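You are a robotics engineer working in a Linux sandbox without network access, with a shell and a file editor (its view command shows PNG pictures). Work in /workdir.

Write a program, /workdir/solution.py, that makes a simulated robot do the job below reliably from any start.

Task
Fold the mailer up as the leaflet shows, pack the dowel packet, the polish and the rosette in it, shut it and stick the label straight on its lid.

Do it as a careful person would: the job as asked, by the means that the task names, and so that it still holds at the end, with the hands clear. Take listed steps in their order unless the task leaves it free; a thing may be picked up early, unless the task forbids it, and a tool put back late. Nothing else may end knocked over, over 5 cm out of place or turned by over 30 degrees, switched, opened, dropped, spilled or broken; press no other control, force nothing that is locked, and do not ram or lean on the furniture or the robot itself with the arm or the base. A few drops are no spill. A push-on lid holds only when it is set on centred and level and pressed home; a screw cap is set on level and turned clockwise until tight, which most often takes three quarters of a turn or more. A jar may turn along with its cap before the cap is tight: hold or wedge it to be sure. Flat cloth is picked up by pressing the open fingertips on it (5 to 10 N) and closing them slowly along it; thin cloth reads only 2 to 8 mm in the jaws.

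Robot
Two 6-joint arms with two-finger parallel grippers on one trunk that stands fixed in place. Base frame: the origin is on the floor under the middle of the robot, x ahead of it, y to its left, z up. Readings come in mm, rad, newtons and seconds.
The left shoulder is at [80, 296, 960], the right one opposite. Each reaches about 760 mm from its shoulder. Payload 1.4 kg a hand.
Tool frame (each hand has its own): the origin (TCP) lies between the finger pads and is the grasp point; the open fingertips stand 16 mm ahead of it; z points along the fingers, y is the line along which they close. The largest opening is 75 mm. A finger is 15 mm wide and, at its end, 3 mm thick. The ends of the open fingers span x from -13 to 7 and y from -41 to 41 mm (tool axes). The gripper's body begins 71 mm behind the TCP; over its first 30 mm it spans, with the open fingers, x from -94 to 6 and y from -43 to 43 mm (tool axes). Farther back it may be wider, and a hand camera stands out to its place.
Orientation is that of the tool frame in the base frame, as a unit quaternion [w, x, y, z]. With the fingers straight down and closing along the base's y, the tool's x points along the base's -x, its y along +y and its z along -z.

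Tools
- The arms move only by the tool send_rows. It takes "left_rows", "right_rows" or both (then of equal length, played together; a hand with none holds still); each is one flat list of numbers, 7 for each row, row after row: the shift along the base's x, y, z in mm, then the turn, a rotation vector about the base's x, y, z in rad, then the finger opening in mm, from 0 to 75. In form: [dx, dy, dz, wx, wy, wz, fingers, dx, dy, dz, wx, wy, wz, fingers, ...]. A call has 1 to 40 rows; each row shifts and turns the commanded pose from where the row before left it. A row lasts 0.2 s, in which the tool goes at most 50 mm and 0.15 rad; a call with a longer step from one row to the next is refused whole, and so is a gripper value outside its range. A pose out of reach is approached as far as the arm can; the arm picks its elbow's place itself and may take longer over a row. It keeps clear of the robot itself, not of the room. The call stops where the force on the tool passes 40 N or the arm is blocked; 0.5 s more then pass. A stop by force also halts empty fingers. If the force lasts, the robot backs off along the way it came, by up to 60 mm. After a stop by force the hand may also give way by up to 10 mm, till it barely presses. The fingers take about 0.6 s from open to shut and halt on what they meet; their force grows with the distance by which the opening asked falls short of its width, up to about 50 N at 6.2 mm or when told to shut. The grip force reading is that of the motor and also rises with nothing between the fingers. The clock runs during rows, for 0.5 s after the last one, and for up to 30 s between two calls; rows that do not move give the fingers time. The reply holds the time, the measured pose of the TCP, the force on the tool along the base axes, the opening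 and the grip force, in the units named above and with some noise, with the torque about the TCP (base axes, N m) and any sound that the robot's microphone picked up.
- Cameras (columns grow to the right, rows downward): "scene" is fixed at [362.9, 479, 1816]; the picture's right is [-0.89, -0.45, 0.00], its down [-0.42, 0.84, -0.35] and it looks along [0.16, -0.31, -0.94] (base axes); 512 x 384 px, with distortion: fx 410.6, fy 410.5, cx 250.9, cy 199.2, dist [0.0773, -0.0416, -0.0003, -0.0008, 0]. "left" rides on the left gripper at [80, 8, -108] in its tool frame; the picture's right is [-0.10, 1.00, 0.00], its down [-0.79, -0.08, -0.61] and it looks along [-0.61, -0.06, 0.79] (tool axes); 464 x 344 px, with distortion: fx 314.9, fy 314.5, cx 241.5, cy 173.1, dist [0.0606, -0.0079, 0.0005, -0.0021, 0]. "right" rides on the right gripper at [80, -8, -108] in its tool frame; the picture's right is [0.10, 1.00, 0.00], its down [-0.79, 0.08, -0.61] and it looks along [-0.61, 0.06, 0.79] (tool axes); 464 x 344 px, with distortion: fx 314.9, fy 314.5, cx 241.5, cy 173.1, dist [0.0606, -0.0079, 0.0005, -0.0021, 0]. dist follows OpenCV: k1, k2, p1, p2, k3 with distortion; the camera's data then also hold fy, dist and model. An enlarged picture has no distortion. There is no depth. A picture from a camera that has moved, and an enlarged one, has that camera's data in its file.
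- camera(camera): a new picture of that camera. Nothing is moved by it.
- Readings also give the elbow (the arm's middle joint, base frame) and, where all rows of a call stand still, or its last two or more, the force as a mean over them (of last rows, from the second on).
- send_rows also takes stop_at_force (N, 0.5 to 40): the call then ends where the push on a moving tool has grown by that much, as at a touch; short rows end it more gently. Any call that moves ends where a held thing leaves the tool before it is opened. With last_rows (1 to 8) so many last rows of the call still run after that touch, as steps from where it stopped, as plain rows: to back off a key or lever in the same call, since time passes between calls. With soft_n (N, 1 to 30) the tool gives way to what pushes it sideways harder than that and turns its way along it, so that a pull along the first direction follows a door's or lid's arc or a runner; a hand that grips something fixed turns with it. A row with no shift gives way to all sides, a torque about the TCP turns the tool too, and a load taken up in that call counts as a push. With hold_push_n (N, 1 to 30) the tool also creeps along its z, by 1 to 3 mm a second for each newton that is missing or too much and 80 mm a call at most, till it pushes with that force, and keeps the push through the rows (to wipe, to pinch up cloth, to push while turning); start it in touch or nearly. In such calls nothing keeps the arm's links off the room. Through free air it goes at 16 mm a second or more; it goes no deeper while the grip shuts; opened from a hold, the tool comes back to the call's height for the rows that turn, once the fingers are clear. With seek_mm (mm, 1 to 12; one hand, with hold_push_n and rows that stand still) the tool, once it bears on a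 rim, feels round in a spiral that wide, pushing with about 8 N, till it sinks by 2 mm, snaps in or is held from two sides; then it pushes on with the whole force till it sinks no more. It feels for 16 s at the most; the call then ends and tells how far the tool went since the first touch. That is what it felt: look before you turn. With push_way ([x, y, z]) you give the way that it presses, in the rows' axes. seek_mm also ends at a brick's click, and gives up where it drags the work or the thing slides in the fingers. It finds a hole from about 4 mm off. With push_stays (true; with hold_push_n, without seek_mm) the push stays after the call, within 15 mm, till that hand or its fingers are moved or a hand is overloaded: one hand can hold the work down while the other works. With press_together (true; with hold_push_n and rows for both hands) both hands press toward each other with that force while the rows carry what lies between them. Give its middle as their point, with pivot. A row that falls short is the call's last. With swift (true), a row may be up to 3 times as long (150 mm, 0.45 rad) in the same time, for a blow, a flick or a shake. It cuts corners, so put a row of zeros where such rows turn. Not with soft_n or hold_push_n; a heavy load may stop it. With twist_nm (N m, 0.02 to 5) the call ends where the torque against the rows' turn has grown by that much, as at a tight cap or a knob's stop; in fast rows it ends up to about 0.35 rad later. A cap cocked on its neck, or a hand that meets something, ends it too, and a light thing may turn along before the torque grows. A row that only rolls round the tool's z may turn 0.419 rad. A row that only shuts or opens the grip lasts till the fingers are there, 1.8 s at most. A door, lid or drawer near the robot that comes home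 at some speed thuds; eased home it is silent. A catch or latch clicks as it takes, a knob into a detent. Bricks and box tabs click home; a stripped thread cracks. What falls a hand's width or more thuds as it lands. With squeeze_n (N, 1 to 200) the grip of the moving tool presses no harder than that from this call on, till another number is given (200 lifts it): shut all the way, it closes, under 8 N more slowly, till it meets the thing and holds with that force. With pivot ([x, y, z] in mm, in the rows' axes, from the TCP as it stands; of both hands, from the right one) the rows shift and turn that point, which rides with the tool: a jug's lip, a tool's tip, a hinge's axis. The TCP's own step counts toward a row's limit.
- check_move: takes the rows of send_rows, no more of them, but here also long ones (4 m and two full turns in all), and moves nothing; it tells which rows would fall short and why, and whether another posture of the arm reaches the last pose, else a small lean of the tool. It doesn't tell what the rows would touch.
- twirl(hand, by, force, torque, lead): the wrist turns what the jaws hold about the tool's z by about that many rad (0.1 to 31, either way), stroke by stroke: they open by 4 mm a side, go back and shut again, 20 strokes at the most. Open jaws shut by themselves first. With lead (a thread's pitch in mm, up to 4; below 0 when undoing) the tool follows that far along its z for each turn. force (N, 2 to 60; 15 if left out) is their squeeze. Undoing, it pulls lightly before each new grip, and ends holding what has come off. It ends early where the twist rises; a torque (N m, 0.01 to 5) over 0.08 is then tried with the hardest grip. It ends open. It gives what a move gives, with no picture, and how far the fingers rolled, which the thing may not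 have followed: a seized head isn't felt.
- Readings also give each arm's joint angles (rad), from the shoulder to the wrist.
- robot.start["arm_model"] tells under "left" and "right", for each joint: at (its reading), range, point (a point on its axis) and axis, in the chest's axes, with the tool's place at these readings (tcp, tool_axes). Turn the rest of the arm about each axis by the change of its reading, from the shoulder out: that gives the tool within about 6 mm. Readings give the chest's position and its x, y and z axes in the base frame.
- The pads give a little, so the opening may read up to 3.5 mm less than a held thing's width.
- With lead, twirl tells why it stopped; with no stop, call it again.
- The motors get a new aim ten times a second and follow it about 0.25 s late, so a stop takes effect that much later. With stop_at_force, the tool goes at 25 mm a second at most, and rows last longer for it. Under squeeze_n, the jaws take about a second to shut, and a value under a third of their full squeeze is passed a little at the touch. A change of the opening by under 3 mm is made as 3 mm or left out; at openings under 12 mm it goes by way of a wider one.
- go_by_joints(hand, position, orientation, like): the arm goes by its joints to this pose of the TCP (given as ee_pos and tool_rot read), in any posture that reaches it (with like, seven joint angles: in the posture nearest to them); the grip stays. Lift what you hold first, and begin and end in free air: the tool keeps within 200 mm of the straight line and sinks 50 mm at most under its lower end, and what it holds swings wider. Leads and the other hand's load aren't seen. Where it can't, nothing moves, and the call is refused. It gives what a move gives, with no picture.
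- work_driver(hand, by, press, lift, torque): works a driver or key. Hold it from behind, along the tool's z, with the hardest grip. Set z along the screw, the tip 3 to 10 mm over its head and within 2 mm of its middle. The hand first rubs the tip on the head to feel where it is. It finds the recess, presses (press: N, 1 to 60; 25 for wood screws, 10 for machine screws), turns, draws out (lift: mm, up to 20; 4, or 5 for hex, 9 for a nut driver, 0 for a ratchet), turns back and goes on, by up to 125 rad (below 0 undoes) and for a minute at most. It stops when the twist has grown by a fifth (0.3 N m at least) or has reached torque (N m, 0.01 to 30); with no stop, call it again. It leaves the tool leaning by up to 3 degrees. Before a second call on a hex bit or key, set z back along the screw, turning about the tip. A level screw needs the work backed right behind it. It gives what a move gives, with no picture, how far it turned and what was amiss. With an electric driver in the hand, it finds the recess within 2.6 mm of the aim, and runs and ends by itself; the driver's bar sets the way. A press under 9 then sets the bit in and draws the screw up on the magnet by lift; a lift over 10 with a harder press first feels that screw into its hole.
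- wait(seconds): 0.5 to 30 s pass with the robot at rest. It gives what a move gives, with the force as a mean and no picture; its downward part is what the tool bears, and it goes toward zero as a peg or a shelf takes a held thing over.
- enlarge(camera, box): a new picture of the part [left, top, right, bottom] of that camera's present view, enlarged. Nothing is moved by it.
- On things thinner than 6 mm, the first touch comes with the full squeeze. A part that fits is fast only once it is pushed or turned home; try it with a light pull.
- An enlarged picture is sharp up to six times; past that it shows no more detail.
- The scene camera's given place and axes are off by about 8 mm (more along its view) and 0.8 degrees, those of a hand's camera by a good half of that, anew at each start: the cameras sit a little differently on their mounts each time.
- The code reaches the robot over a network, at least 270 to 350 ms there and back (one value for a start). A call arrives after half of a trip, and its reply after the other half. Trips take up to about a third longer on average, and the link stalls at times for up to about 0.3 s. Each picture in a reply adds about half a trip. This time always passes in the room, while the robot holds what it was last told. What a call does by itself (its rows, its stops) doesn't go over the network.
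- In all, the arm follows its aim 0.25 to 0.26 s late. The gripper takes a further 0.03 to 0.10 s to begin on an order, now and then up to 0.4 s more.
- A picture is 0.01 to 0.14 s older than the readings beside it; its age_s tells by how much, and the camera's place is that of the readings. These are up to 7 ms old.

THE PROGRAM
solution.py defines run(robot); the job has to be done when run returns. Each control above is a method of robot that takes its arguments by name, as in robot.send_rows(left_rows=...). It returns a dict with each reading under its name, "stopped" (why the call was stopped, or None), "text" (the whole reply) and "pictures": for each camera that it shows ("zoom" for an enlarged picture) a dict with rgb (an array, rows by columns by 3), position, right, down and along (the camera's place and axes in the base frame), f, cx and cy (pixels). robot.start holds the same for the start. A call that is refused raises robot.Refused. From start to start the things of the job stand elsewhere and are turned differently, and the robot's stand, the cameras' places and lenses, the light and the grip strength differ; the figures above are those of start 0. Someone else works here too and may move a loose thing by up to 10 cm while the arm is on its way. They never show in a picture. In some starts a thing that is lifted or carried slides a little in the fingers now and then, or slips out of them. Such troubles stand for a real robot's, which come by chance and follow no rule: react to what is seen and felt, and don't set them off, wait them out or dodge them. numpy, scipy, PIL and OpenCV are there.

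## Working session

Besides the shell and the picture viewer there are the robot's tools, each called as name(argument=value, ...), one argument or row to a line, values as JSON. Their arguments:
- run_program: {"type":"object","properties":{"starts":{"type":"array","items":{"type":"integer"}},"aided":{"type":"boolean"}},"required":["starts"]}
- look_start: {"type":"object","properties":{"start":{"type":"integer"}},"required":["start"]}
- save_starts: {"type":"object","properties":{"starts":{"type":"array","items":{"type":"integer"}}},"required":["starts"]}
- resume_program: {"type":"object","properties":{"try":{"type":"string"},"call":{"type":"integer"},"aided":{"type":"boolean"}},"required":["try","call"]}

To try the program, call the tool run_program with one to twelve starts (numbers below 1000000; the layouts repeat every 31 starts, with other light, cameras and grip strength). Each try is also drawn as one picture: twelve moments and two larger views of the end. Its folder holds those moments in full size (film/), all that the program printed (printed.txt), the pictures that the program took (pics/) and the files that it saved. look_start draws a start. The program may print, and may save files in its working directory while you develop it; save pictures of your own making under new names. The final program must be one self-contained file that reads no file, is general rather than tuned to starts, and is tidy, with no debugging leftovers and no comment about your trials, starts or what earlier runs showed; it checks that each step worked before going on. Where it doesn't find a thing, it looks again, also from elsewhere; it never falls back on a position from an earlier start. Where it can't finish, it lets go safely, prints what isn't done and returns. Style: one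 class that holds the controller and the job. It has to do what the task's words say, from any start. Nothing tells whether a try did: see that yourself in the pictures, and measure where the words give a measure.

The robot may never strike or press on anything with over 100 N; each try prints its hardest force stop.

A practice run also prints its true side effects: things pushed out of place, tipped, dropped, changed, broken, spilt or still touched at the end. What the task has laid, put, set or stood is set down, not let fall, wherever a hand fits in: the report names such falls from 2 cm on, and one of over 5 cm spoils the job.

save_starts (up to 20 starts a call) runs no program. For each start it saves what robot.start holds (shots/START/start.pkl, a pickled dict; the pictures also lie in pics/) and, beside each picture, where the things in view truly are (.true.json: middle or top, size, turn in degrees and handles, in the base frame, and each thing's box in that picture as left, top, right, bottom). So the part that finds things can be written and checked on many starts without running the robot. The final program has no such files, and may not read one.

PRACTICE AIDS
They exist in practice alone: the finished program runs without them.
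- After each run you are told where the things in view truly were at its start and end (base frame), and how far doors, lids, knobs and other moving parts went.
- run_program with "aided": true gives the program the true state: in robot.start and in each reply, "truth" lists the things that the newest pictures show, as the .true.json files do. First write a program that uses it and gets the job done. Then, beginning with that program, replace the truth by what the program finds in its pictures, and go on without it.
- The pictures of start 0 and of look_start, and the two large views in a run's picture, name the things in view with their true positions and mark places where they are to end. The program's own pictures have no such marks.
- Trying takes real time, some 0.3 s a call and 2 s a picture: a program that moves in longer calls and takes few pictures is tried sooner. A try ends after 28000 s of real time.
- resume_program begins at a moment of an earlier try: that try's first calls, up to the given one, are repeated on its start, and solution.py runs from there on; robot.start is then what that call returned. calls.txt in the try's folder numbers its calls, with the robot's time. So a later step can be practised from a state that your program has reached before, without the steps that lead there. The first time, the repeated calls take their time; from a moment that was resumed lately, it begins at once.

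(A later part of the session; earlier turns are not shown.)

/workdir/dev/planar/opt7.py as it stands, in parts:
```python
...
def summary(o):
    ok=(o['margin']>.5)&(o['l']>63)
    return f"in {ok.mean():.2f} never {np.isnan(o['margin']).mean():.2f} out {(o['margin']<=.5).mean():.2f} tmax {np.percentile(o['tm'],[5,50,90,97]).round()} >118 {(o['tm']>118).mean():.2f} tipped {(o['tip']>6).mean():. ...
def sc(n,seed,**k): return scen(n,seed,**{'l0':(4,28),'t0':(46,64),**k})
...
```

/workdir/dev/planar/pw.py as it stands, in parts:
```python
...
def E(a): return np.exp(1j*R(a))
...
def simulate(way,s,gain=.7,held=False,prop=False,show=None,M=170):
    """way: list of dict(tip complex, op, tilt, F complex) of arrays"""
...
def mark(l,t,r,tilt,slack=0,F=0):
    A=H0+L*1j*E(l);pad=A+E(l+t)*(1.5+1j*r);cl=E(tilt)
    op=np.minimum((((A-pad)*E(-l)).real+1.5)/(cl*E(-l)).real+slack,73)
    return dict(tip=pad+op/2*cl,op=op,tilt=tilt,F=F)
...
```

```bash
cd /workdir/dev; cat src/20_arm.py
```

```text
class MailerJob:
    """The controller of both arms, and the job."""

    def __init__(self, robot):
        self.robot = robot
        self.now = robot.start
        self.lens = robot.start["pictures"]
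        self.rng = np.random.default_rng(0)
        self.chain, self.mount, self.fix, self.apex = {}, {}, {}, {}
        self.aim, self.command, self.friction, self.doubt, self.way, self.grip = {}, {}, {}, {}, {}, {}
        self.scene_fix, self.corrected = np.zeros(6), {hand: 0 * Z for hand in SIDES}
        self.sightings, self.away = [], list(SIDES)
        self.place, self.angles = None, dict.fromkeys(NAMES[1:], 0.0)
        self.best, self.tries, self.clicks = dict(self.angles), Counter(), 0
        self.edge, self.end, self.clutter, self.things = 0.0, -1000.0, np.zeros((0, 3)), {}
        self.label, self.feeder, self.packed, self.carried = None, np.zeros((0, 3)), {}, {}
        self.map_room()
        for hand in SIDES:
            self.chain[hand] = self.read_chain(robot.start["arm_model"][hand])
            self.fix[hand] = np.zeros(len(ARM_ERRORS))
            self.chain[hand]["zero"] += self.chain[hand]["at"] - self.solve(hand, *self.true_pose(
                hand, self.chain[hand]["at"])[:2])[0]
            self.fix[hand] = ARM_USUAL.copy()
            self.aim[hand], self.command[hand] = self.joints(hand), self.joints(hand)
            self.friction[hand], self.doubt[hand], self.way[hand] = FRICTION.copy(), np.diag(DOUBT ** 2), np.zeros(6)
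            self.grip[hand] = 75.0
            p, R = self.forward(hand, self.aim[hand])[:2]
            self.mount[hand] = R.T @ (self.lens[hand]["position"] - p), R.T @ camera_axes(self.lens[hand])

    # ---------------------------------------------------------------- kinematics

    def read_chain(self, model):
        lift = vec(*self.now["chest position"]).round(-1)
        axes, points = unit(np.array(model["axis"], float)[JOINTS]), np.array(model["point"])[JOINTS] + lift
        u, _, vt = np.linalg.svd(np.array(model["tool_axes"], float).T)
        tcp, wrist = np.array(model["tcp"]) + lift, points[4] + axes[4] * dot(points[5] - points[4], axes[4])
        foot = vec(*points[0, :2], points[1, 2])
        return dict(at=np.array(model["at"])[JOINTS], range=np.array(model["range"])[JOINTS], point=points, axis=axes,
                    tcp=tcp, R=u @ vt, foot=foot, hand=(tcp - wrist) @ u @ vt + TIP, zero=np.zeros(6),
                    sign=np.where([1, 0, 0, 0, 1, 1], -np.sign(axes[0, 2]), 1),
                    bones=np.linalg.norm(np.diff([foot, *points[1:4], wrist], axis=0), axis=1))

    def forward(self, hand, q):
        """TCP pose by the motors' model, with the joints' points and axes."""
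        c = self.chain[hand]
        R, t, points, axes = np.eye(3), np.zeros(3), [], []
        for point, axis, angle in zip(c["point"], c["axis"], q - c["at"]):
            points.append(R @ point + t)
            axes.append(R @ axis)
            R = R @ exp(axis * angle)
            t = points[-1] - R @ point
        return R @ c["tcp"] + t, R @ c["R"], np.array(points), np.array(axes)

    def true_pose(self, hand, q, fix=None):
        """Fingertip pose with the calibration applied, and its Jacobian."""
        fix = self.fix[hand] if fix is None else fix
        p, R, points, axes = self.forward(hand, q + fix[:6])
        sag = fix[18:21] * levers(p, R, points, axes) / 100
        move = sag @ cross(axes[1:4], p - points[1:4]) + fix[21:25] @ unit(np.diff(points[:5], axis=0))
        tilt = exp(fix[9:12])
        R = tilt @ exp(sag @ axes[1:4]) @ R
        tip = tilt @ (p + move - MIDDLE) + MIDDLE + fix[6:9] + R @ TIP
        return tip, R, np.vstack([cross(axes, p + R @ TIP - points).T, axes.T])

    def solve(self, hand, tips, Rs):
        """Rough joint angles for many poses at once, and how far they keep from the joints' limits."""
        c, fix = self.chain[hand], self.fix[hand]
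        tilt, (offset, upper, fore, knuckle) = exp(fix[9:12]), c["bones"] + fix[21:25]
        Rs = tilt.T @ Rs
        w = (tips - MIDDLE - fix[6:9]) @ tilt + MIDDLE - Rs @ c["hand"] - c["foot"]
        out = unit(w * [1, 1, 0])
        side, z = cross(Z, out), Rs[..., 2]
        pitch = np.arctan2(dot(z, out), z[..., 2]) % (2 * np.pi)
        r, h = dot(w, out) - offset - knuckle * np.sin(pitch), w[..., 2] - knuckle * np.cos(pitch)
        bend = np.arccos(np.clip((r * r + h * h - upper ** 2 - fore ** 2) / (2 * upper * fore), -1, 1))
        lean = np.arctan2(r, h) - np.arctan2(fore * np.sin(bend), upper + fore * np.cos(bend))
        q = np.stack([-np.arctan2(out[..., 1], out[..., 0]), lean, bend, pitch - lean - bend,
                      np.arcsin(np.clip(dot(z, side), -1, 1)),
                      np.arctan2(-dot(Rs[..., 0], side), dot(Rs[..., 1], side))], -1)
        q = q * c["sign"] + c["zero"] - fix[:6]
        low, high = c["range"].T
        return q, np.minimum(np.minimum(q - low, high - q).min(-1), bend - 0.3)

    def balls(self, hand, q, opening):
        """Centres of the balls that cover an arm, for many joint angles at once."""
        c, fix = self.chain[hand], self.fix[hand]
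        a = np.moveaxis((q + fix[:6] - c["zero"]) * c["sign"], -1, 0)[..., None]
        out = X * np.cos(a[0]) - Y * np.sin(a[0])
        side = cross(Z, out)
        bones = c["bones"] + fix[21:25]
        points = [c["foot"] + bones[0] * out]
        for length, pitch in zip(bones[1:], np.cumsum(a[1:4], 0)):
            along = out * np.sin(pitch) + Z * np.cos(pitch)
            points.append(points[-1] + length * along)
        z, y = along * np.cos(a[4]) + side * np.sin(a[4]), side * np.cos(a[4]) - along * np.sin(a[4])
        y = y * np.cos(a[5]) + cross(y, z) * np.sin(a[5])
        local = HAND[:, :3] + c["hand"] + np.multiply.outer(opening, HAND[:, 3])[..., None] * Y / 2
        links = [points[i] + u * (points[i + 1] - points[i]) + off * cross(along, side) for i, u, off, _ in ARM]
        centres = np.concatenate([points[3][..., None, :] + local @ np.stack([cross(y, z), y, z], -2),
                                  np.stack(links, -2)], -2)
        return (centres - MIDDLE) @ exp(fix[9:12]).T + MIDDLE + fix[6:9]

    def inverse(self, hand, tip, R, q=None):
        """Joint angles for a true fingertip pose."""
        weight = vec(1, 1, 1, 120, 120, 120)
        low, high = self.chain[hand]["range"].T + [[0.03], [-0.03]]
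        low[2] += 0.25
        q = np.clip(self.solve(hand, tip, R)[0] if q is None else q, low, high)
        for _ in range(30):
            p1, R1, J = self.true_pose(hand, q)
            e = np.r_[tip - p1, log(R @ R1.T)] * weight
            if np.linalg.norm(e) < 0.05:
                break
            J = J * weight[:, None]
            step = np.linalg.solve(J.T @ J + 10 * np.eye(6), J.T @ e)
            q = np.clip(q + step * min(1.0, 0.4 / np.abs(step).max()), low, high)
        if np.linalg.norm(e) > 5:
            raise Failure(f"the {hand} hand cannot reach {np.round(tip)}")
        return q

    def joints(self, hand):
        """The motors' angles, steadied with the reading of the TCP."""
        q = np.array(self.now[hand + "_joint angles"], float)[JOINTS]
        p, _, points, axes = self.forward(hand, q)
        J = cross(axes, p - points).T
        return q + J.T @ np.linalg.solve(J @ J.T + 200 ** 2 * np.eye(3), self.now[hand + "_ee_pos"] - p)

    def links(self, hand):
        return self.joints(hand) - PLAY * self.way[hand]

    def pose(self, hand):
        return self.true_pose(hand, self.links(hand))[:2]

    def goal(self, hand):
        return self.true_pose(hand, self.aim[hand])[:2]

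    def width(self, hand):
        return self.now[hand + "_gripper_width"]

    # ---------------------------------------------------------------- motion

    def call(self, name, **args):
        try:
            reply = getattr(self.robot, name)(**args)
        except self.robot.Refused as refusal:
            self.aim = {hand: self.links(hand) for hand in SIDES}
            raise Failure(f"the robot refused a call ({refusal})") from None
        if "left_ee_pos" in reply:
            self.now = reply
            self.clicks += "click" in reply["text"]
        return reply

    def play(self, hand, plan, **options):
        """Send a list of (commanded joint angles, opening); tells whether the hand got to its end."""
        for first in range(0, len(plan), 40):
            commands, openings = zip((self.command[hand], None), *plan[first:first + 40])
            poses = [self.forward(hand, command)[:2] for command in commands]
            rows = [float(value) for (p0, R0), (p1, R1), opening in zip(poses, poses[1:], openings[1:])
                    for value in (*(p1 - p0), *log(R1 @ R0.T), opening)]
            reply = self.call("send_rows", **{hand + "_rows": rows}, **options)
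            self.command[hand], self.grip[hand] = commands[-1], openings[-1]
            if reply["stopped"]:
                # A stop makes both arms slack, so one that was pressing has to press again.
                other = OTHER[hand]
                command, aim = self.command[other], self.aim[other]
                self.resync(hand)
                self.resync(other)
                if np.abs(command - aim).max() > 0.07:
                    self.aim[other] = aim
                    self.play(other, [(q, self.grip[other]) for q in np.linspace(self.command[other], command, 10)[1:]])
                return False
            if short := re.search(r"out of reach.*?row (\d+).*?short by ([\d.]+) mm", reply["text"]):
                row = int(short[1])
                share = min(float(short[2]) / (np.linalg.norm(poses[row][0] - poses[row - 1][0]) + 0.1), 1)
                self.resync(hand)
                self.command[hand] = commands[row] + (commands[row - 1] - commands[row]) * share
                return False
        return True

    def resync(self, hand):
        self.command[hand], self.aim[hand] = self.joints(hand), self.links(hand)
        self.doubt[hand][:6, :6] += np.diag((4 * DOUBT[:6]) ** 2)

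    def burden(self, hand, q):
        """How the joints' friction scales with the weight that they bear in a posture."""
        return np.r_[1, (0.05, 0.6, 0.85) + np.abs(levers(*self.forward(hand, q))) / (400, 700, 330), 1, 1]

    def track(self, hand, path):
        """Commands that take the joints along (angles, opening, force), ahead of their friction, and ease out."""
        plan, last, at = [], self.command[hand], self.links(hand)
        lead = np.clip((last - at) / (self.friction[hand] * self.burden(hand, at) + PLAY), -1, 1)
        for q, grip, force in path:
            friction, moves = self.friction[hand] * self.burden(hand, q), np.abs(q - at) > DEADBAND
            self.way[hand] = np.where(moves, np.sign(q - at), self.way[hand])
            lead, at = np.where(moves, self.way[hand], lead), np.where(moves, q, at)
            steps = [at + lead * (friction + PLAY)]
            if force is not None:
                give = self.true_pose(hand, q)[2][:3].T @ force / STIFFNESS
                ahead = np.where(np.abs(q - self.aim[hand]) > 4e-4, lead, np.tanh(give / 0.005))
                steps = [q + give + ahead * (friction + PLAY)]
            if not plan and np.abs(steps[0] - q + self.aim[hand] - last).max() > 0.01:
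                steps.insert(0, steps[0] - q + self.aim[hand])
            for step in steps:
                (p0, R0), (p1, R1) = self.forward(hand, last)[:2], self.forward(hand, step)[:2]
                n = int(max(np.linalg.norm(p1 - p0) / 46, np.linalg.norm(log(R1 @ R0.T)) / 0.135)) + 1
                plan += [(last + (step - last) * (i + 1) / n, grip) for i in range(n)]
                last = step
            self.aim[hand] = q
        before = plan[-2][0] if len(plan) > 1 else self.command[hand]
        return plan[:-1] + [(before + share * (last - before), plan[-1][1]) for share in (0.55, 0.85, 1, 1)]

    def learn_friction(self, hand, before, most=np.inf):
        """After a move through free air, the joints' lags show their friction and where the command truly stands.

        If the hand ends more than so many mm off its goal, it is the command that is in doubt."""
        if np.linalg.norm(self.pose(hand)[0] - self.goal(hand)[0]) > most:
            self.doubt[hand][:6, :6] += np.diag((10 * DOUBT[:6]) ** 2)
        q, way = self.joints(hand), self.way[hand]
        burden, inverse = way * self.burden(hand, q), np.linalg.inv(self.true_pose(hand, q)[2])
        surplus = self.command[hand] - q - burden * self.friction[hand]
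        k = (np.abs(q - before) > 0.002) | (way * surplus > 0)
        H, P = np.c_[inverse, np.diag(burden)][k], self.doubt[hand] + np.diag(DRIFT ** 2)
        noise = inverse[k] * (DOUBT[:6] / 3) ** 2 @ inverse[k].T + 0.0025 ** 2 * np.eye(k.sum())
        gain = P @ H.T @ np.linalg.inv(H @ P @ H.T + noise)
        change = gain @ surplus[k]
        self.command[hand], self.doubt[hand] = self.command[hand] - inverse @ change[:6], P - gain @ H @ P
        self.friction[hand] = np.clip(self.friction[hand] + change[6:], 0.4 * FRICTION, 2 * FRICTION)

    def trace(self, hand, stops, step):
        """Joint path along straight lines through stops of (tip, axes, opening, force); None keeps a value."""
        q, grip, path = self.aim[hand], self.grip[hand], []
        p0, R0 = self.goal(hand)
        for stop in stops:
            p1, R1, opening, force = (*stop, None, None, None)[:4]
            p1, R1 = p0 if p1 is None else p1, R0 if R1 is None else R1
            start, grip = grip, grip if opening is None else float(opening)
            spin = log(R1 @ R0.T)
            n = int(max(np.linalg.norm(p1 - p0) / step, np.linalg.norm(spin) / min(0.12, step / 100),
                        abs(grip - start) / (2 * step))) + 1
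            for u in (np.arange(n) + 1) / n:
                q = self.inverse(hand, p0 + (p1 - p0) * u, exp(spin * u) @ R0, q)
                path.append((q, start + (grip - start) * u, force))
            p0, R0 = p1, R1
        return path

    def move(self, hand, *stops, step=15.0, exact=None, rest=0, **options):
        """Go through some stops; tells whether nothing stopped the hand."""
        before, error, plan = self.joints(hand), self.error(hand), self.track(hand, self.trace(hand, stops, step))
        free = self.play(hand, plan + plan[-1:] * (1 if exact else rest), **options)
        return free and (not exact or self.error(hand) < error + 11 and self.settle(hand, before, exact))

    def error(self, hand):
        (p, R), (goal, axes) = self.pose(hand), self.goal(hand)
        return np.linalg.norm(np.r_[p - goal, 50 * log(R @ axes.T)])

    def settle(self, hand, before, exact):
        """Correct a move till the tips are within so many mm of their goal; if they are held up, take that back."""
        friction, doubt, shift = self.friction[hand], self.doubt[hand].copy(), 0
        for again in (True, True, True, False):
            command = self.command[hand]
            self.learn_friction(hand, before)
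            before, shift = self.joints(hand), shift + command - self.command[hand]
            if self.error(hand) < (exact if again else exact + 3):
                return True
            if not again:
                self.friction[hand], self.doubt[hand], self.command[hand] = friction, doubt, self.command[hand] + shift
            if not self.play(hand, self.track(hand, [(self.aim[hand], self.grip[hand], None)])):
                break
        self.note("NOT SETTLED", hand, self.error(hand))
        return False

    def map_room(self, without=None):
        """Work out how far each place over the table is from all that stands on it, but for the mailer."""
        groups = [thing["points"] for name, thing in self.things.items() if name != without]
        index = np.round((np.concatenate([self.clutter, self.feeder, *groups]) - GRID[0, 0]) / (2 * CELL)).astype(int)
        free = np.ones((*GRID[::2, ::2].shape[:2], 64), bool)
        free[tuple(index[((index >= 0) & (index < free.shape)).all(1)].T)] = free[-1, -1, -1] = False
        self.room = 2 * CELL * distance_transform_edt(free).astype(np.float32) - 2

    def clearance(self, points):
        """How far points are from the robot's stand and from the things on the table."""
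        x, y, z = np.moveaxis(points, -1, 0)
        plate = np.hypot(np.maximum(x - 182, 0), np.maximum(z - 865, 0))
        feet = np.hypot(np.maximum(np.hypot(x - 60, np.abs(y) - 300) - 76, 0), np.maximum(z - 985, 0))
        index = np.moveaxis(points - GRID[0, 0], -1, 0) / (2 * CELL)
        return np.min([plate, feet, map_coordinates(self.room, index, order=1, mode="nearest")], 0)

    def gaps(self, balls, card=None, place=None, other=None, touch=0.0):
        """Each ball's distance from the table, the card, the robot's body, the other things and the other arm."""
        gap = np.hypot(np.maximum(balls[..., 2] - TABLE, 0), np.maximum(self.edge - balls[..., 0], 0))
        if card is not None:
            M, origin = box_frame(place)
            gap = np.minimum(gap, card.query((balls - origin) @ M, distance_upper_bound=100)[0] - CARD / 2)
        gap += touch
        gap[..., :UPPER_ARM] = np.minimum(gap[..., :UPPER_ARM], self.clearance(balls[..., :UPPER_ARM, :]))
        if other is not None:
            gap = np.minimum(gap, (cdist(balls.reshape(-1, 3), other) - RADII).min(1).reshape(gap.shape))
        return gap - RADII

    def surroundings(self, hand):
        other = self.balls(OTHER[hand], self.links(OTHER[hand]), self.width(OTHER[hand]))
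        card = None if self.place is None else cKDTree(card_points(self.angles))
        return card, self.place, other

    def free_route(self, hand, goal, opening, load, wanted):
        """Postures that lead to a goal round whatever is in the way: two trees grow toward each other."""
        start, around = self.aim[hand], self.surroundings(hand)
        low, high = self.chain[hand]["range"].T + [[0.1], [-0.1]]
        low[2] += 0.45

        def spare(q):
            return self.gaps(self.balls(hand, q, opening), *around) - load * (np.arange(len(RADII)) < 2)

        def advance(a, b):
            q = line(a, b, 0.035)
            needs = [np.minimum(gap + 40 * np.abs(q - end).max(1)[:, None], margin) for end, gap in ends]
            blocked = (spare(q) < np.minimum(*needs)).any(1)
            return np.r_[[a], q][blocked.argmax() * 3 // 4] if blocked.any() else b

        def backed(q, scatter):
            _, R, J = self.true_pose(hand, q)
            shift = self.rng.random(2) @ [Z, -R[:, 2]] + self.rng.normal(0, 0.25, 3)
            return q + scatter * np.clip(np.linalg.solve(J, np.r_[70 * shift, self.rng.normal(0, 0.06, 3)]), -0.6, 0.6)

        ends, trees = [(end, spare(end) - 1.5) for end in (start, goal)], ([[start]], [[goal]])
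        for i in range(900):
            margin = np.interp(i, (100, 500), (wanted, 11))
            if i % 4 < 2:
                tree = trees[1 - i % 2]
                target = backed(tree[self.rng.integers(len(tree))][-1], min(i, 1))
            else:
                target = start + (goal - start) * self.rng.random() + self.rng.normal((0, -0.4, 0, 0.25, 0, 0), 0.3)
            target, halves = np.clip(target, low, high), []
            for tree in trees[::1 if i % 2 else -1]:
                route = min(tree, key=lambda route: np.abs(route[-1] - target).sum())
                halves.append(route + [advance(route[-1], target)])
                target = halves[-1][-1]
                if np.abs(target - route[-1]).max() > 0.02:
                    tree.append(halves[-1])
            if np.array_equal(halves[0][-1], halves[1][-1]):
                route, short = (halves[0] + halves[1][-2::-1])[::1 if i % 2 else -1], [start]
                while len(route) > 1:
                    skip = next((n for n in range(len(route) - 1, 1, -1) if advance(route[0], route[n]) is route[n]), 1)
                    route = route[skip:]
                    short.append(route[0])
                return short
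        raise Failure(f"the {hand} arm finds no free way")

    def travel(self, hand, goal, opening=None, load=0.0):
        """Go by the joints through free air; a load reaches that far round the fingertips."""
        opening = self.grip[hand] if opening is None else opening
        for margin in (25, 45, 60):
            route = self.free_route(hand, goal, opening, load, margin)
            self.away = [other for other in self.away if other != hand] + [hand]
            path = [(q, opening, None) for a, b in zip(route, route[1:]) for q in line(a, b, 0.075)]
            plan, before = self.track(hand, path), self.joints(hand)
            empty = self.width(hand) < self.grip[hand] + 3
            if self.play(hand, plan + plan[-1:], **dict(squeeze_n=200) if empty else {}):
                return self.learn_friction(hand, before, 25)
        raise Failure(f"the {hand} arm met something on its way")

    def go(self, hand, tip, R, opening=None, load=0.0):
        self.travel(hand, self.inverse(hand, tip, R), opening, load)

    def park(self, *hands):
        """Take these hands aside, the one that moved last first."""
        for hand in [hand for hand in self.away[::-1] if hand in hands]:
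            out = vec(0.45, -0.9 * SIDES[hand], 0)
            self.go(hand, self.chain[hand]["foot"] + 270 * out, turn(Z, heading(out)) @ DOWN)
            self.away.remove(hand)
            self.fix[hand][6:9] -= self.corrected[hand]
            self.corrected[hand] = 0 * Z
```

```bash
cd /workdir/dev/planar; cat > ev8.py <<'E'
from pw import *
from opt7 import summary,sc
def way(s,lim,P):
    seat=np.clip(s['lb']+12,40,50);l0,t0=s['lb'],s['tb'];m=[]
    for l,t,r,tilt,sl,Fy,Fz in P['marks'](l0,t0,seat):
        m.append(mark(l,t,r,np.clip(tilt,*lim),sl,Fy-1j*Fz))
    l4,r4,sl4,tilt4=l,r,sl,tilt
    def held(goal,last,trim):
        def f(mem,l,t):
            if trim:
                mem['u']=mem.get('u',0)+P['gu']*np.clip(109-t,-8,12);mem['low']=mem.get('low',0)+P['gl']*np.clip(last-l,-8,8)
            w=mark(goal,108,r4,np.clip(tilt4+goal-l4+P['dt'],*lim),sl4,P['F'])
            return {**w,'tip':w['tip']+E(goal)*(-1j*mem.get('u',0)-mem.get('low',0))}
        return f
    g=[l4]+P['goals'](l4);out=[{**m[0],'tip':m[0]['tip']+18j}]+m+[m[-1]]
    for a,b in zip(g,g[1:]): out+=[held(b,a,1),held(b,b,0)]
    return out
m6=lambda l,t,s:[(l,t,29.6,0,2,0,0),((l+s)/2,t+31,33,0,5.3,1.1,2.1),(s+4,65,38.7,2,.4,-.6,1.2),(s+5.6,108,33.6,s-2,3.8,.7,2.7)]
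m7=lambda l,t,s:[(l,t,27,0,0,0,0),((l+s)/2-3,t+38,32.6,0,3.2,.8,1.9),(s+6,62,38.6,6,2.9,-1,1.8),(s+9.6,108,28,s-12,4.8,.5,2.4)]
mb=lambda l,t,s:[(l,t,29,0,2,0,0),((l+s)/2,t+33,33,0,4.5,1,2),(s+5,64,38.5,3,1.5,-.8,1.4),(s+7,108,31,s-6,4,.6,2.6)]
gA=lambda l:[(l+58)/2,58,68];gB=lambda l:[l,(l+58)/2,58,68];gC=lambda l:[l,(l+58)/2,58,63,68];gD=lambda l:[(l+58)/2,58,58,63,68];gE=lambda l:[(l+57)/2,57,61,68]
if __name__=='__main__':
  s=sc(500,999)
  for nm,mk,dt,F in(('6',m6,6,-.5-3.4j),('7',m7,8.6,.5-1.8j),('b',mb,7,-2.6j)):
    for gn,g in(('A',gA),('B',gB),('D',gD),('E',gE)):
      for gl in(.6,1):
        P=dict(marks=mk,goals=g,gu=.5,gl=gl,dt=dt,F=F)
        o=[simulate(way(s,lim,P),s,prop=1,M=200) for lim in((0,70),(0,55),(10,55))]
        print(nm,gn,gl,[f"{((a['margin']>.5)&(a['l']>63)).mean():.2f}/{(a['tm']>118).mean():.2f}" for a in o],summary(o[0]),flush=True)
E
cd /workdir/dev; (cd planar; time python3 ev8.py)
```

```text
6 A 0.6 ['0.92/0.09', '0.85/0.09', '0.82/0.08'] in 0.92 never 0.00 out 0.06 tmax [106. 112. 117. 122.] >118 0.09 tipped 0.00 yb [1. 8.] r1 [35. 38. 40.]
6 A 1 ['0.91/0.10', '0.84/0.10', '0.81/0.10'] in 0.91 never 0.00 out 0.06 tmax [107. 112. 118. 122.] >118 0.10 tipped 0.00 yb [1. 8.] r1 [35. 38. 40.]
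6 B 0.6 ['0.96/0.13', '0.88/0.13', '0.83/0.12'] in 0.96 never 0.01 out 0.02 tmax [108. 113. 119. 123.] >118 0.13 tipped 0.00 yb [1. 8.] r1 [35. 38. 40.]
6 B 1 ['0.95/0.15', '0.85/0.14', '0.80/0.14'] in 0.95 never 0.01 out 0.02 tmax [108. 114. 119. 123.] >118 0.15 tipped 0.00 yb [1. 7.] r1 [35. 38. 40.]
6 D 0.6 ['0.94/0.14', '0.89/0.12', '0.84/0.11'] in 0.94 never 0.00 out 0.05 tmax [109. 113. 119. 122.] >118 0.14 tipped 0.00 yb [1. 8.] r1 [35. 38. 40.]
6 D 1 ['0.92/0.15', '0.87/0.14', '0.81/0.13'] in 0.92 never 0.00 out 0.06 tmax [109. 113. 119. 123.] >118 0.15 tipped 0.00 yb [1. 8.] r1 [35. 38. 40.]
6 E 0.6 ['0.93/0.11', '0.89/0.11', '0.85/0.10'] in 0.93 never 0.00 out 0.04 tmax [108. 113. 118. 122.] >118 0.11 tipped 0.00 yb [1. 8.] r1 [35. 38. 40.]
6 E 1 ['0.93/0.12', '0.86/0.12', '0.83/0.11'] in 0.93 never 0.01 out 0.04 tmax [108. 113. 119. 123.] >118 0.12 tipped 0.00 yb [1. 8.] r1 [35. 38. 40.]
7 A 0.6 ['0.90/0.17', '0.90/0.17', '0.90/0.17'] in 0.90 never 0.01 out 0.07 tmax [107. 113. 120. 125.] >118 0.17 tipped 0.00 yb [1. 9.] r1 [31. 34. 37.]
7 A 1 ['0.87/0.19', '0.87/0.19', '0.87/0.19'] in 0.87 never 0.01 out 0.08 tmax [107. 113. 120. 125.] >118 0.19 tipped 0.00 yb [1. 9.] r1 [31. 34. 36.]
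7 B 0.6 ['0.91/0.21', '0.91/0.21', '0.91/0.21'] in 0.91 never 0.00 out 0.06 tmax [108. 114. 121. 126.] >118 0.21 tipped 0.00 yb [1. 8.] r1 [31. 34. 36.]
7 B 1 ['0.88/0.23', '0.88/0.23', '0.87/0.24'] in 0.88 never 0.01 out 0.08 tmax [108. 114. 121. 126.] >118 0.23 tipped 0.00 yb [1. 8.] r1 [31. 34. 36.]
7 D 0.6 ['0.89/0.21', '0.89/0.21', '0.89/0.20'] in 0.89 never 0.00 out 0.08 tmax [109. 114. 121. 125.] >118 0.21 tipped 0.00 yb [1. 8.] r1 [31. 34. 36.]
7 D 1 ['0.87/0.24', '0.87/0.24', '0.86/0.24'] in 0.87 never 0.00 out 0.09 tmax [109. 114. 121. 125.] >118 0.24 tipped 0.00 yb [1. 8.] r1 [31. 34. 36.]
7 E 0.6 ['0.87/0.20', '0.87/0.20', '0.88/0.19'] in 0.87 never 0.00 out 0.09 tmax [108. 114. 121. 125.] >118 0.20 tipped 0.00 yb [1. 9.] r1 [31. 34. 36.]
7 E 1 ['0.85/0.22', '0.85/0.22', '0.86/0.21'] in 0.85 never 0.01 out 0.10 tmax [108. 114. 121. 125.] >118 0.22 tipped 0.00 yb [1. 9.] r1 [31. 34. 36.]
b A 0.6 ['0.90/0.15', '0.83/0.14', '0.84/0.13'] in 0.90 never 0.00 out 0.06 tmax [106. 113. 119. 124.] >118 0.15 tipped 0.00 yb [1. 8.] r1 [34. 36. 38.]
b A 1 ['0.88/0.16', '0.82/0.15', '0.82/0.14'] in 0.88 never 0.00 out 0.07 tmax [107. 113. 119. 124.] >118 0.16 tipped 0.00 yb [1. 8.] r1 [33. 36. 38.]
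b B 0.6 ['0.93/0.18', '0.86/0.17', '0.86/0.18'] in 0.93 never 0.01 out 0.03 tmax [109. 114. 120. 125.] >118 0.18 tipped 0.00 yb [1. 8.] r1 [34. 36. 38.]
b B 1 ['0.91/0.19', '0.84/0.19', '0.83/0.19'] in 0.91 never 0.01 out 0.05 tmax [109. 114. 120. 125.] >118 0.19 tipped 0.00 yb [1. 8.] r1 [33. 36. 38.]
b D 0.6 ['0.91/0.18', '0.88/0.18', '0.88/0.17'] in 0.91 never 0.00 out 0.07 tmax [109. 114. 120. 124.] >118 0.18 tipped 0.00 yb [1. 8.] r1 [34. 36. 38.]
b D 1 ['0.90/0.18', '0.86/0.18', '0.85/0.18'] in 0.90 never 0.00 out 0.06 tmax [109. 114. 120. 125.] >118 0.18 tipped 0.00 yb [1. 8.] r1 [33. 36. 38.]
b E 0.6 ['0.90/0.17', '0.85/0.16', '0.85/0.15'] in 0.90 never 0.01 out 0.06 tmax [108. 113. 120. 124.] >118 0.17 tipped 0.00 yb [1. 8.] r1 [34. 36. 38.]
b E 1 ['0.89/0.18', '0.85/0.17', '0.85/0.17'] in 0.89 never 0.01 out 0.07 tmax [108. 114. 120. 125.] >118 0.18 tipped 0.00 yb [1. 8.] r1 [34. 36. 38.]
real	0m35.124s
user	0m35.052s
sys	0m0.048s
```

```bash
cd /workdir/dev/planar; cat > ev9.py <<'E'
from pw import *
from opt7 import summary,sc
from ev8 import m6,m7
def way(s,lim,P):
    seat=np.clip(s['lb']+12,40,50);l0,t0=s['lb'],s['tb'];m=[]
    for l,t,r,tilt,sl,Fy,Fz in P['marks'](l0,t0,seat):
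        m.append(mark(l,t,r,np.clip(tilt,*lim),sl,Fy-1j*Fz))
    l4,r4,sl4,tilt4=l,r,sl,tilt
    G=np.array([l4,(l4+58)/2,58+0*l4,68+0*l4]);n=np.arange(len(l4))
    def held(trim):
        def f(mem,l,t):
            i=mem.setdefault('i',np.zeros(len(l),int));done=mem.setdefault('done',np.zeros(len(l),bool))
            if trim:
                done|=i==3
                mem['u']=np.minimum(mem.get('u',0)+~done*P['gu']*np.clip(P['T']-t,-8,12),P['U']);mem['low']=mem.get('low',0)+~done*P['gl']*np.clip(G[i,n]-l,-8,8)
                i+=~done&(t>P['go'])
            goal=G[i,n]
            w=mark(goal,108,r4,np.clip(tilt4+goal-l4+P['dt'],*lim),sl4,P['F'])
            return {**w,'tip':w['tip']+E(goal)*(-1j*mem.get('u',0)-mem.get('low',0))}
        return f
    out=[{**m[0],'tip':m[0]['tip']+18j}]+m+[m[-1]]
    for a in range(8): out+=[held(1),held(0)]
    return out
if __name__=='__main__':
  s=sc(500,999)
  for nm,mk,dt,F in(('6',m6,6,-.5-3.4j),):
    for T,go,gl in((109,104.5,.6),(108,104.5,.6),(107,104.5,.6),(107,103,.6),(108,103,.3),(108,106,.6),(106,103,.6)):
        P=dict(marks=mk,gu=.5,gl=gl,dt=dt,F=F,T=T,go=go,U=18)
        o=[simulate(way(s,lim,P),s,prop=1,M=200) for lim in((0,70),(0,55),(10,55))]
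        print(T,go,gl,[f"{((a['margin']>.5)&(a['l']>63)).mean():.2f}/{(a['tm']>118).mean():.2f}" for a in o],summary(o[0]),flush=True)
E
time python3 ev9.py
```

```text
109 104.5 0.6 ['0.97/0.16', '0.87/0.16', '0.82/0.15'] in 0.97 never 0.00 out 0.00 tmax [109. 114. 120. 123.] >118 0.16 tipped 0.00 yb [1. 8.] r1 [35. 38. 40.]
108 104.5 0.6 ['0.96/0.14', '0.82/0.13', '0.78/0.13'] in 0.96 never 0.00 out 0.02 tmax [108. 113. 119. 122.] >118 0.14 tipped 0.00 yb [1. 8.] r1 [35. 38. 40.]
107 104.5 0.6 ['0.93/0.11', '0.72/0.11', '0.69/0.10'] in 0.93 never 0.00 out 0.04 tmax [108. 112. 118. 122.] >118 0.11 tipped 0.00 yb [1. 8.] r1 [35. 37. 39.]
107 103 0.6 ['0.93/0.10', '0.72/0.10', '0.69/0.09'] in 0.93 never 0.00 out 0.05 tmax [107. 112. 118. 121.] >118 0.10 tipped 0.00 yb [1. 8.] r1 [35. 37. 39.]
108 103 0.3 ['0.95/0.11', '0.82/0.11', '0.78/0.10'] in 0.95 never 0.00 out 0.03 tmax [108. 113. 118. 122.] >118 0.11 tipped 0.00 yb [1. 8.] r1 [35. 38. 40.]
108 106 0.6 ['0.95/0.14', '0.82/0.14', '0.78/0.13'] in 0.95 never 0.01 out 0.02 tmax [109. 113. 119. 123.] >118 0.14 tipped 0.00 yb [1. 8.] r1 [35. 38. 39.]
106 103 0.6 ['0.87/0.08', '0.62/0.08', '0.59/0.08'] in 0.87 never 0.00 out 0.11 tmax [107. 111. 117. 120.] >118 0.08 tipped 0.00 yb [1. 8.] r1 [35. 37. 39.]
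real	0m16.710s
user	0m16.692s
sys	0m0.035s
```

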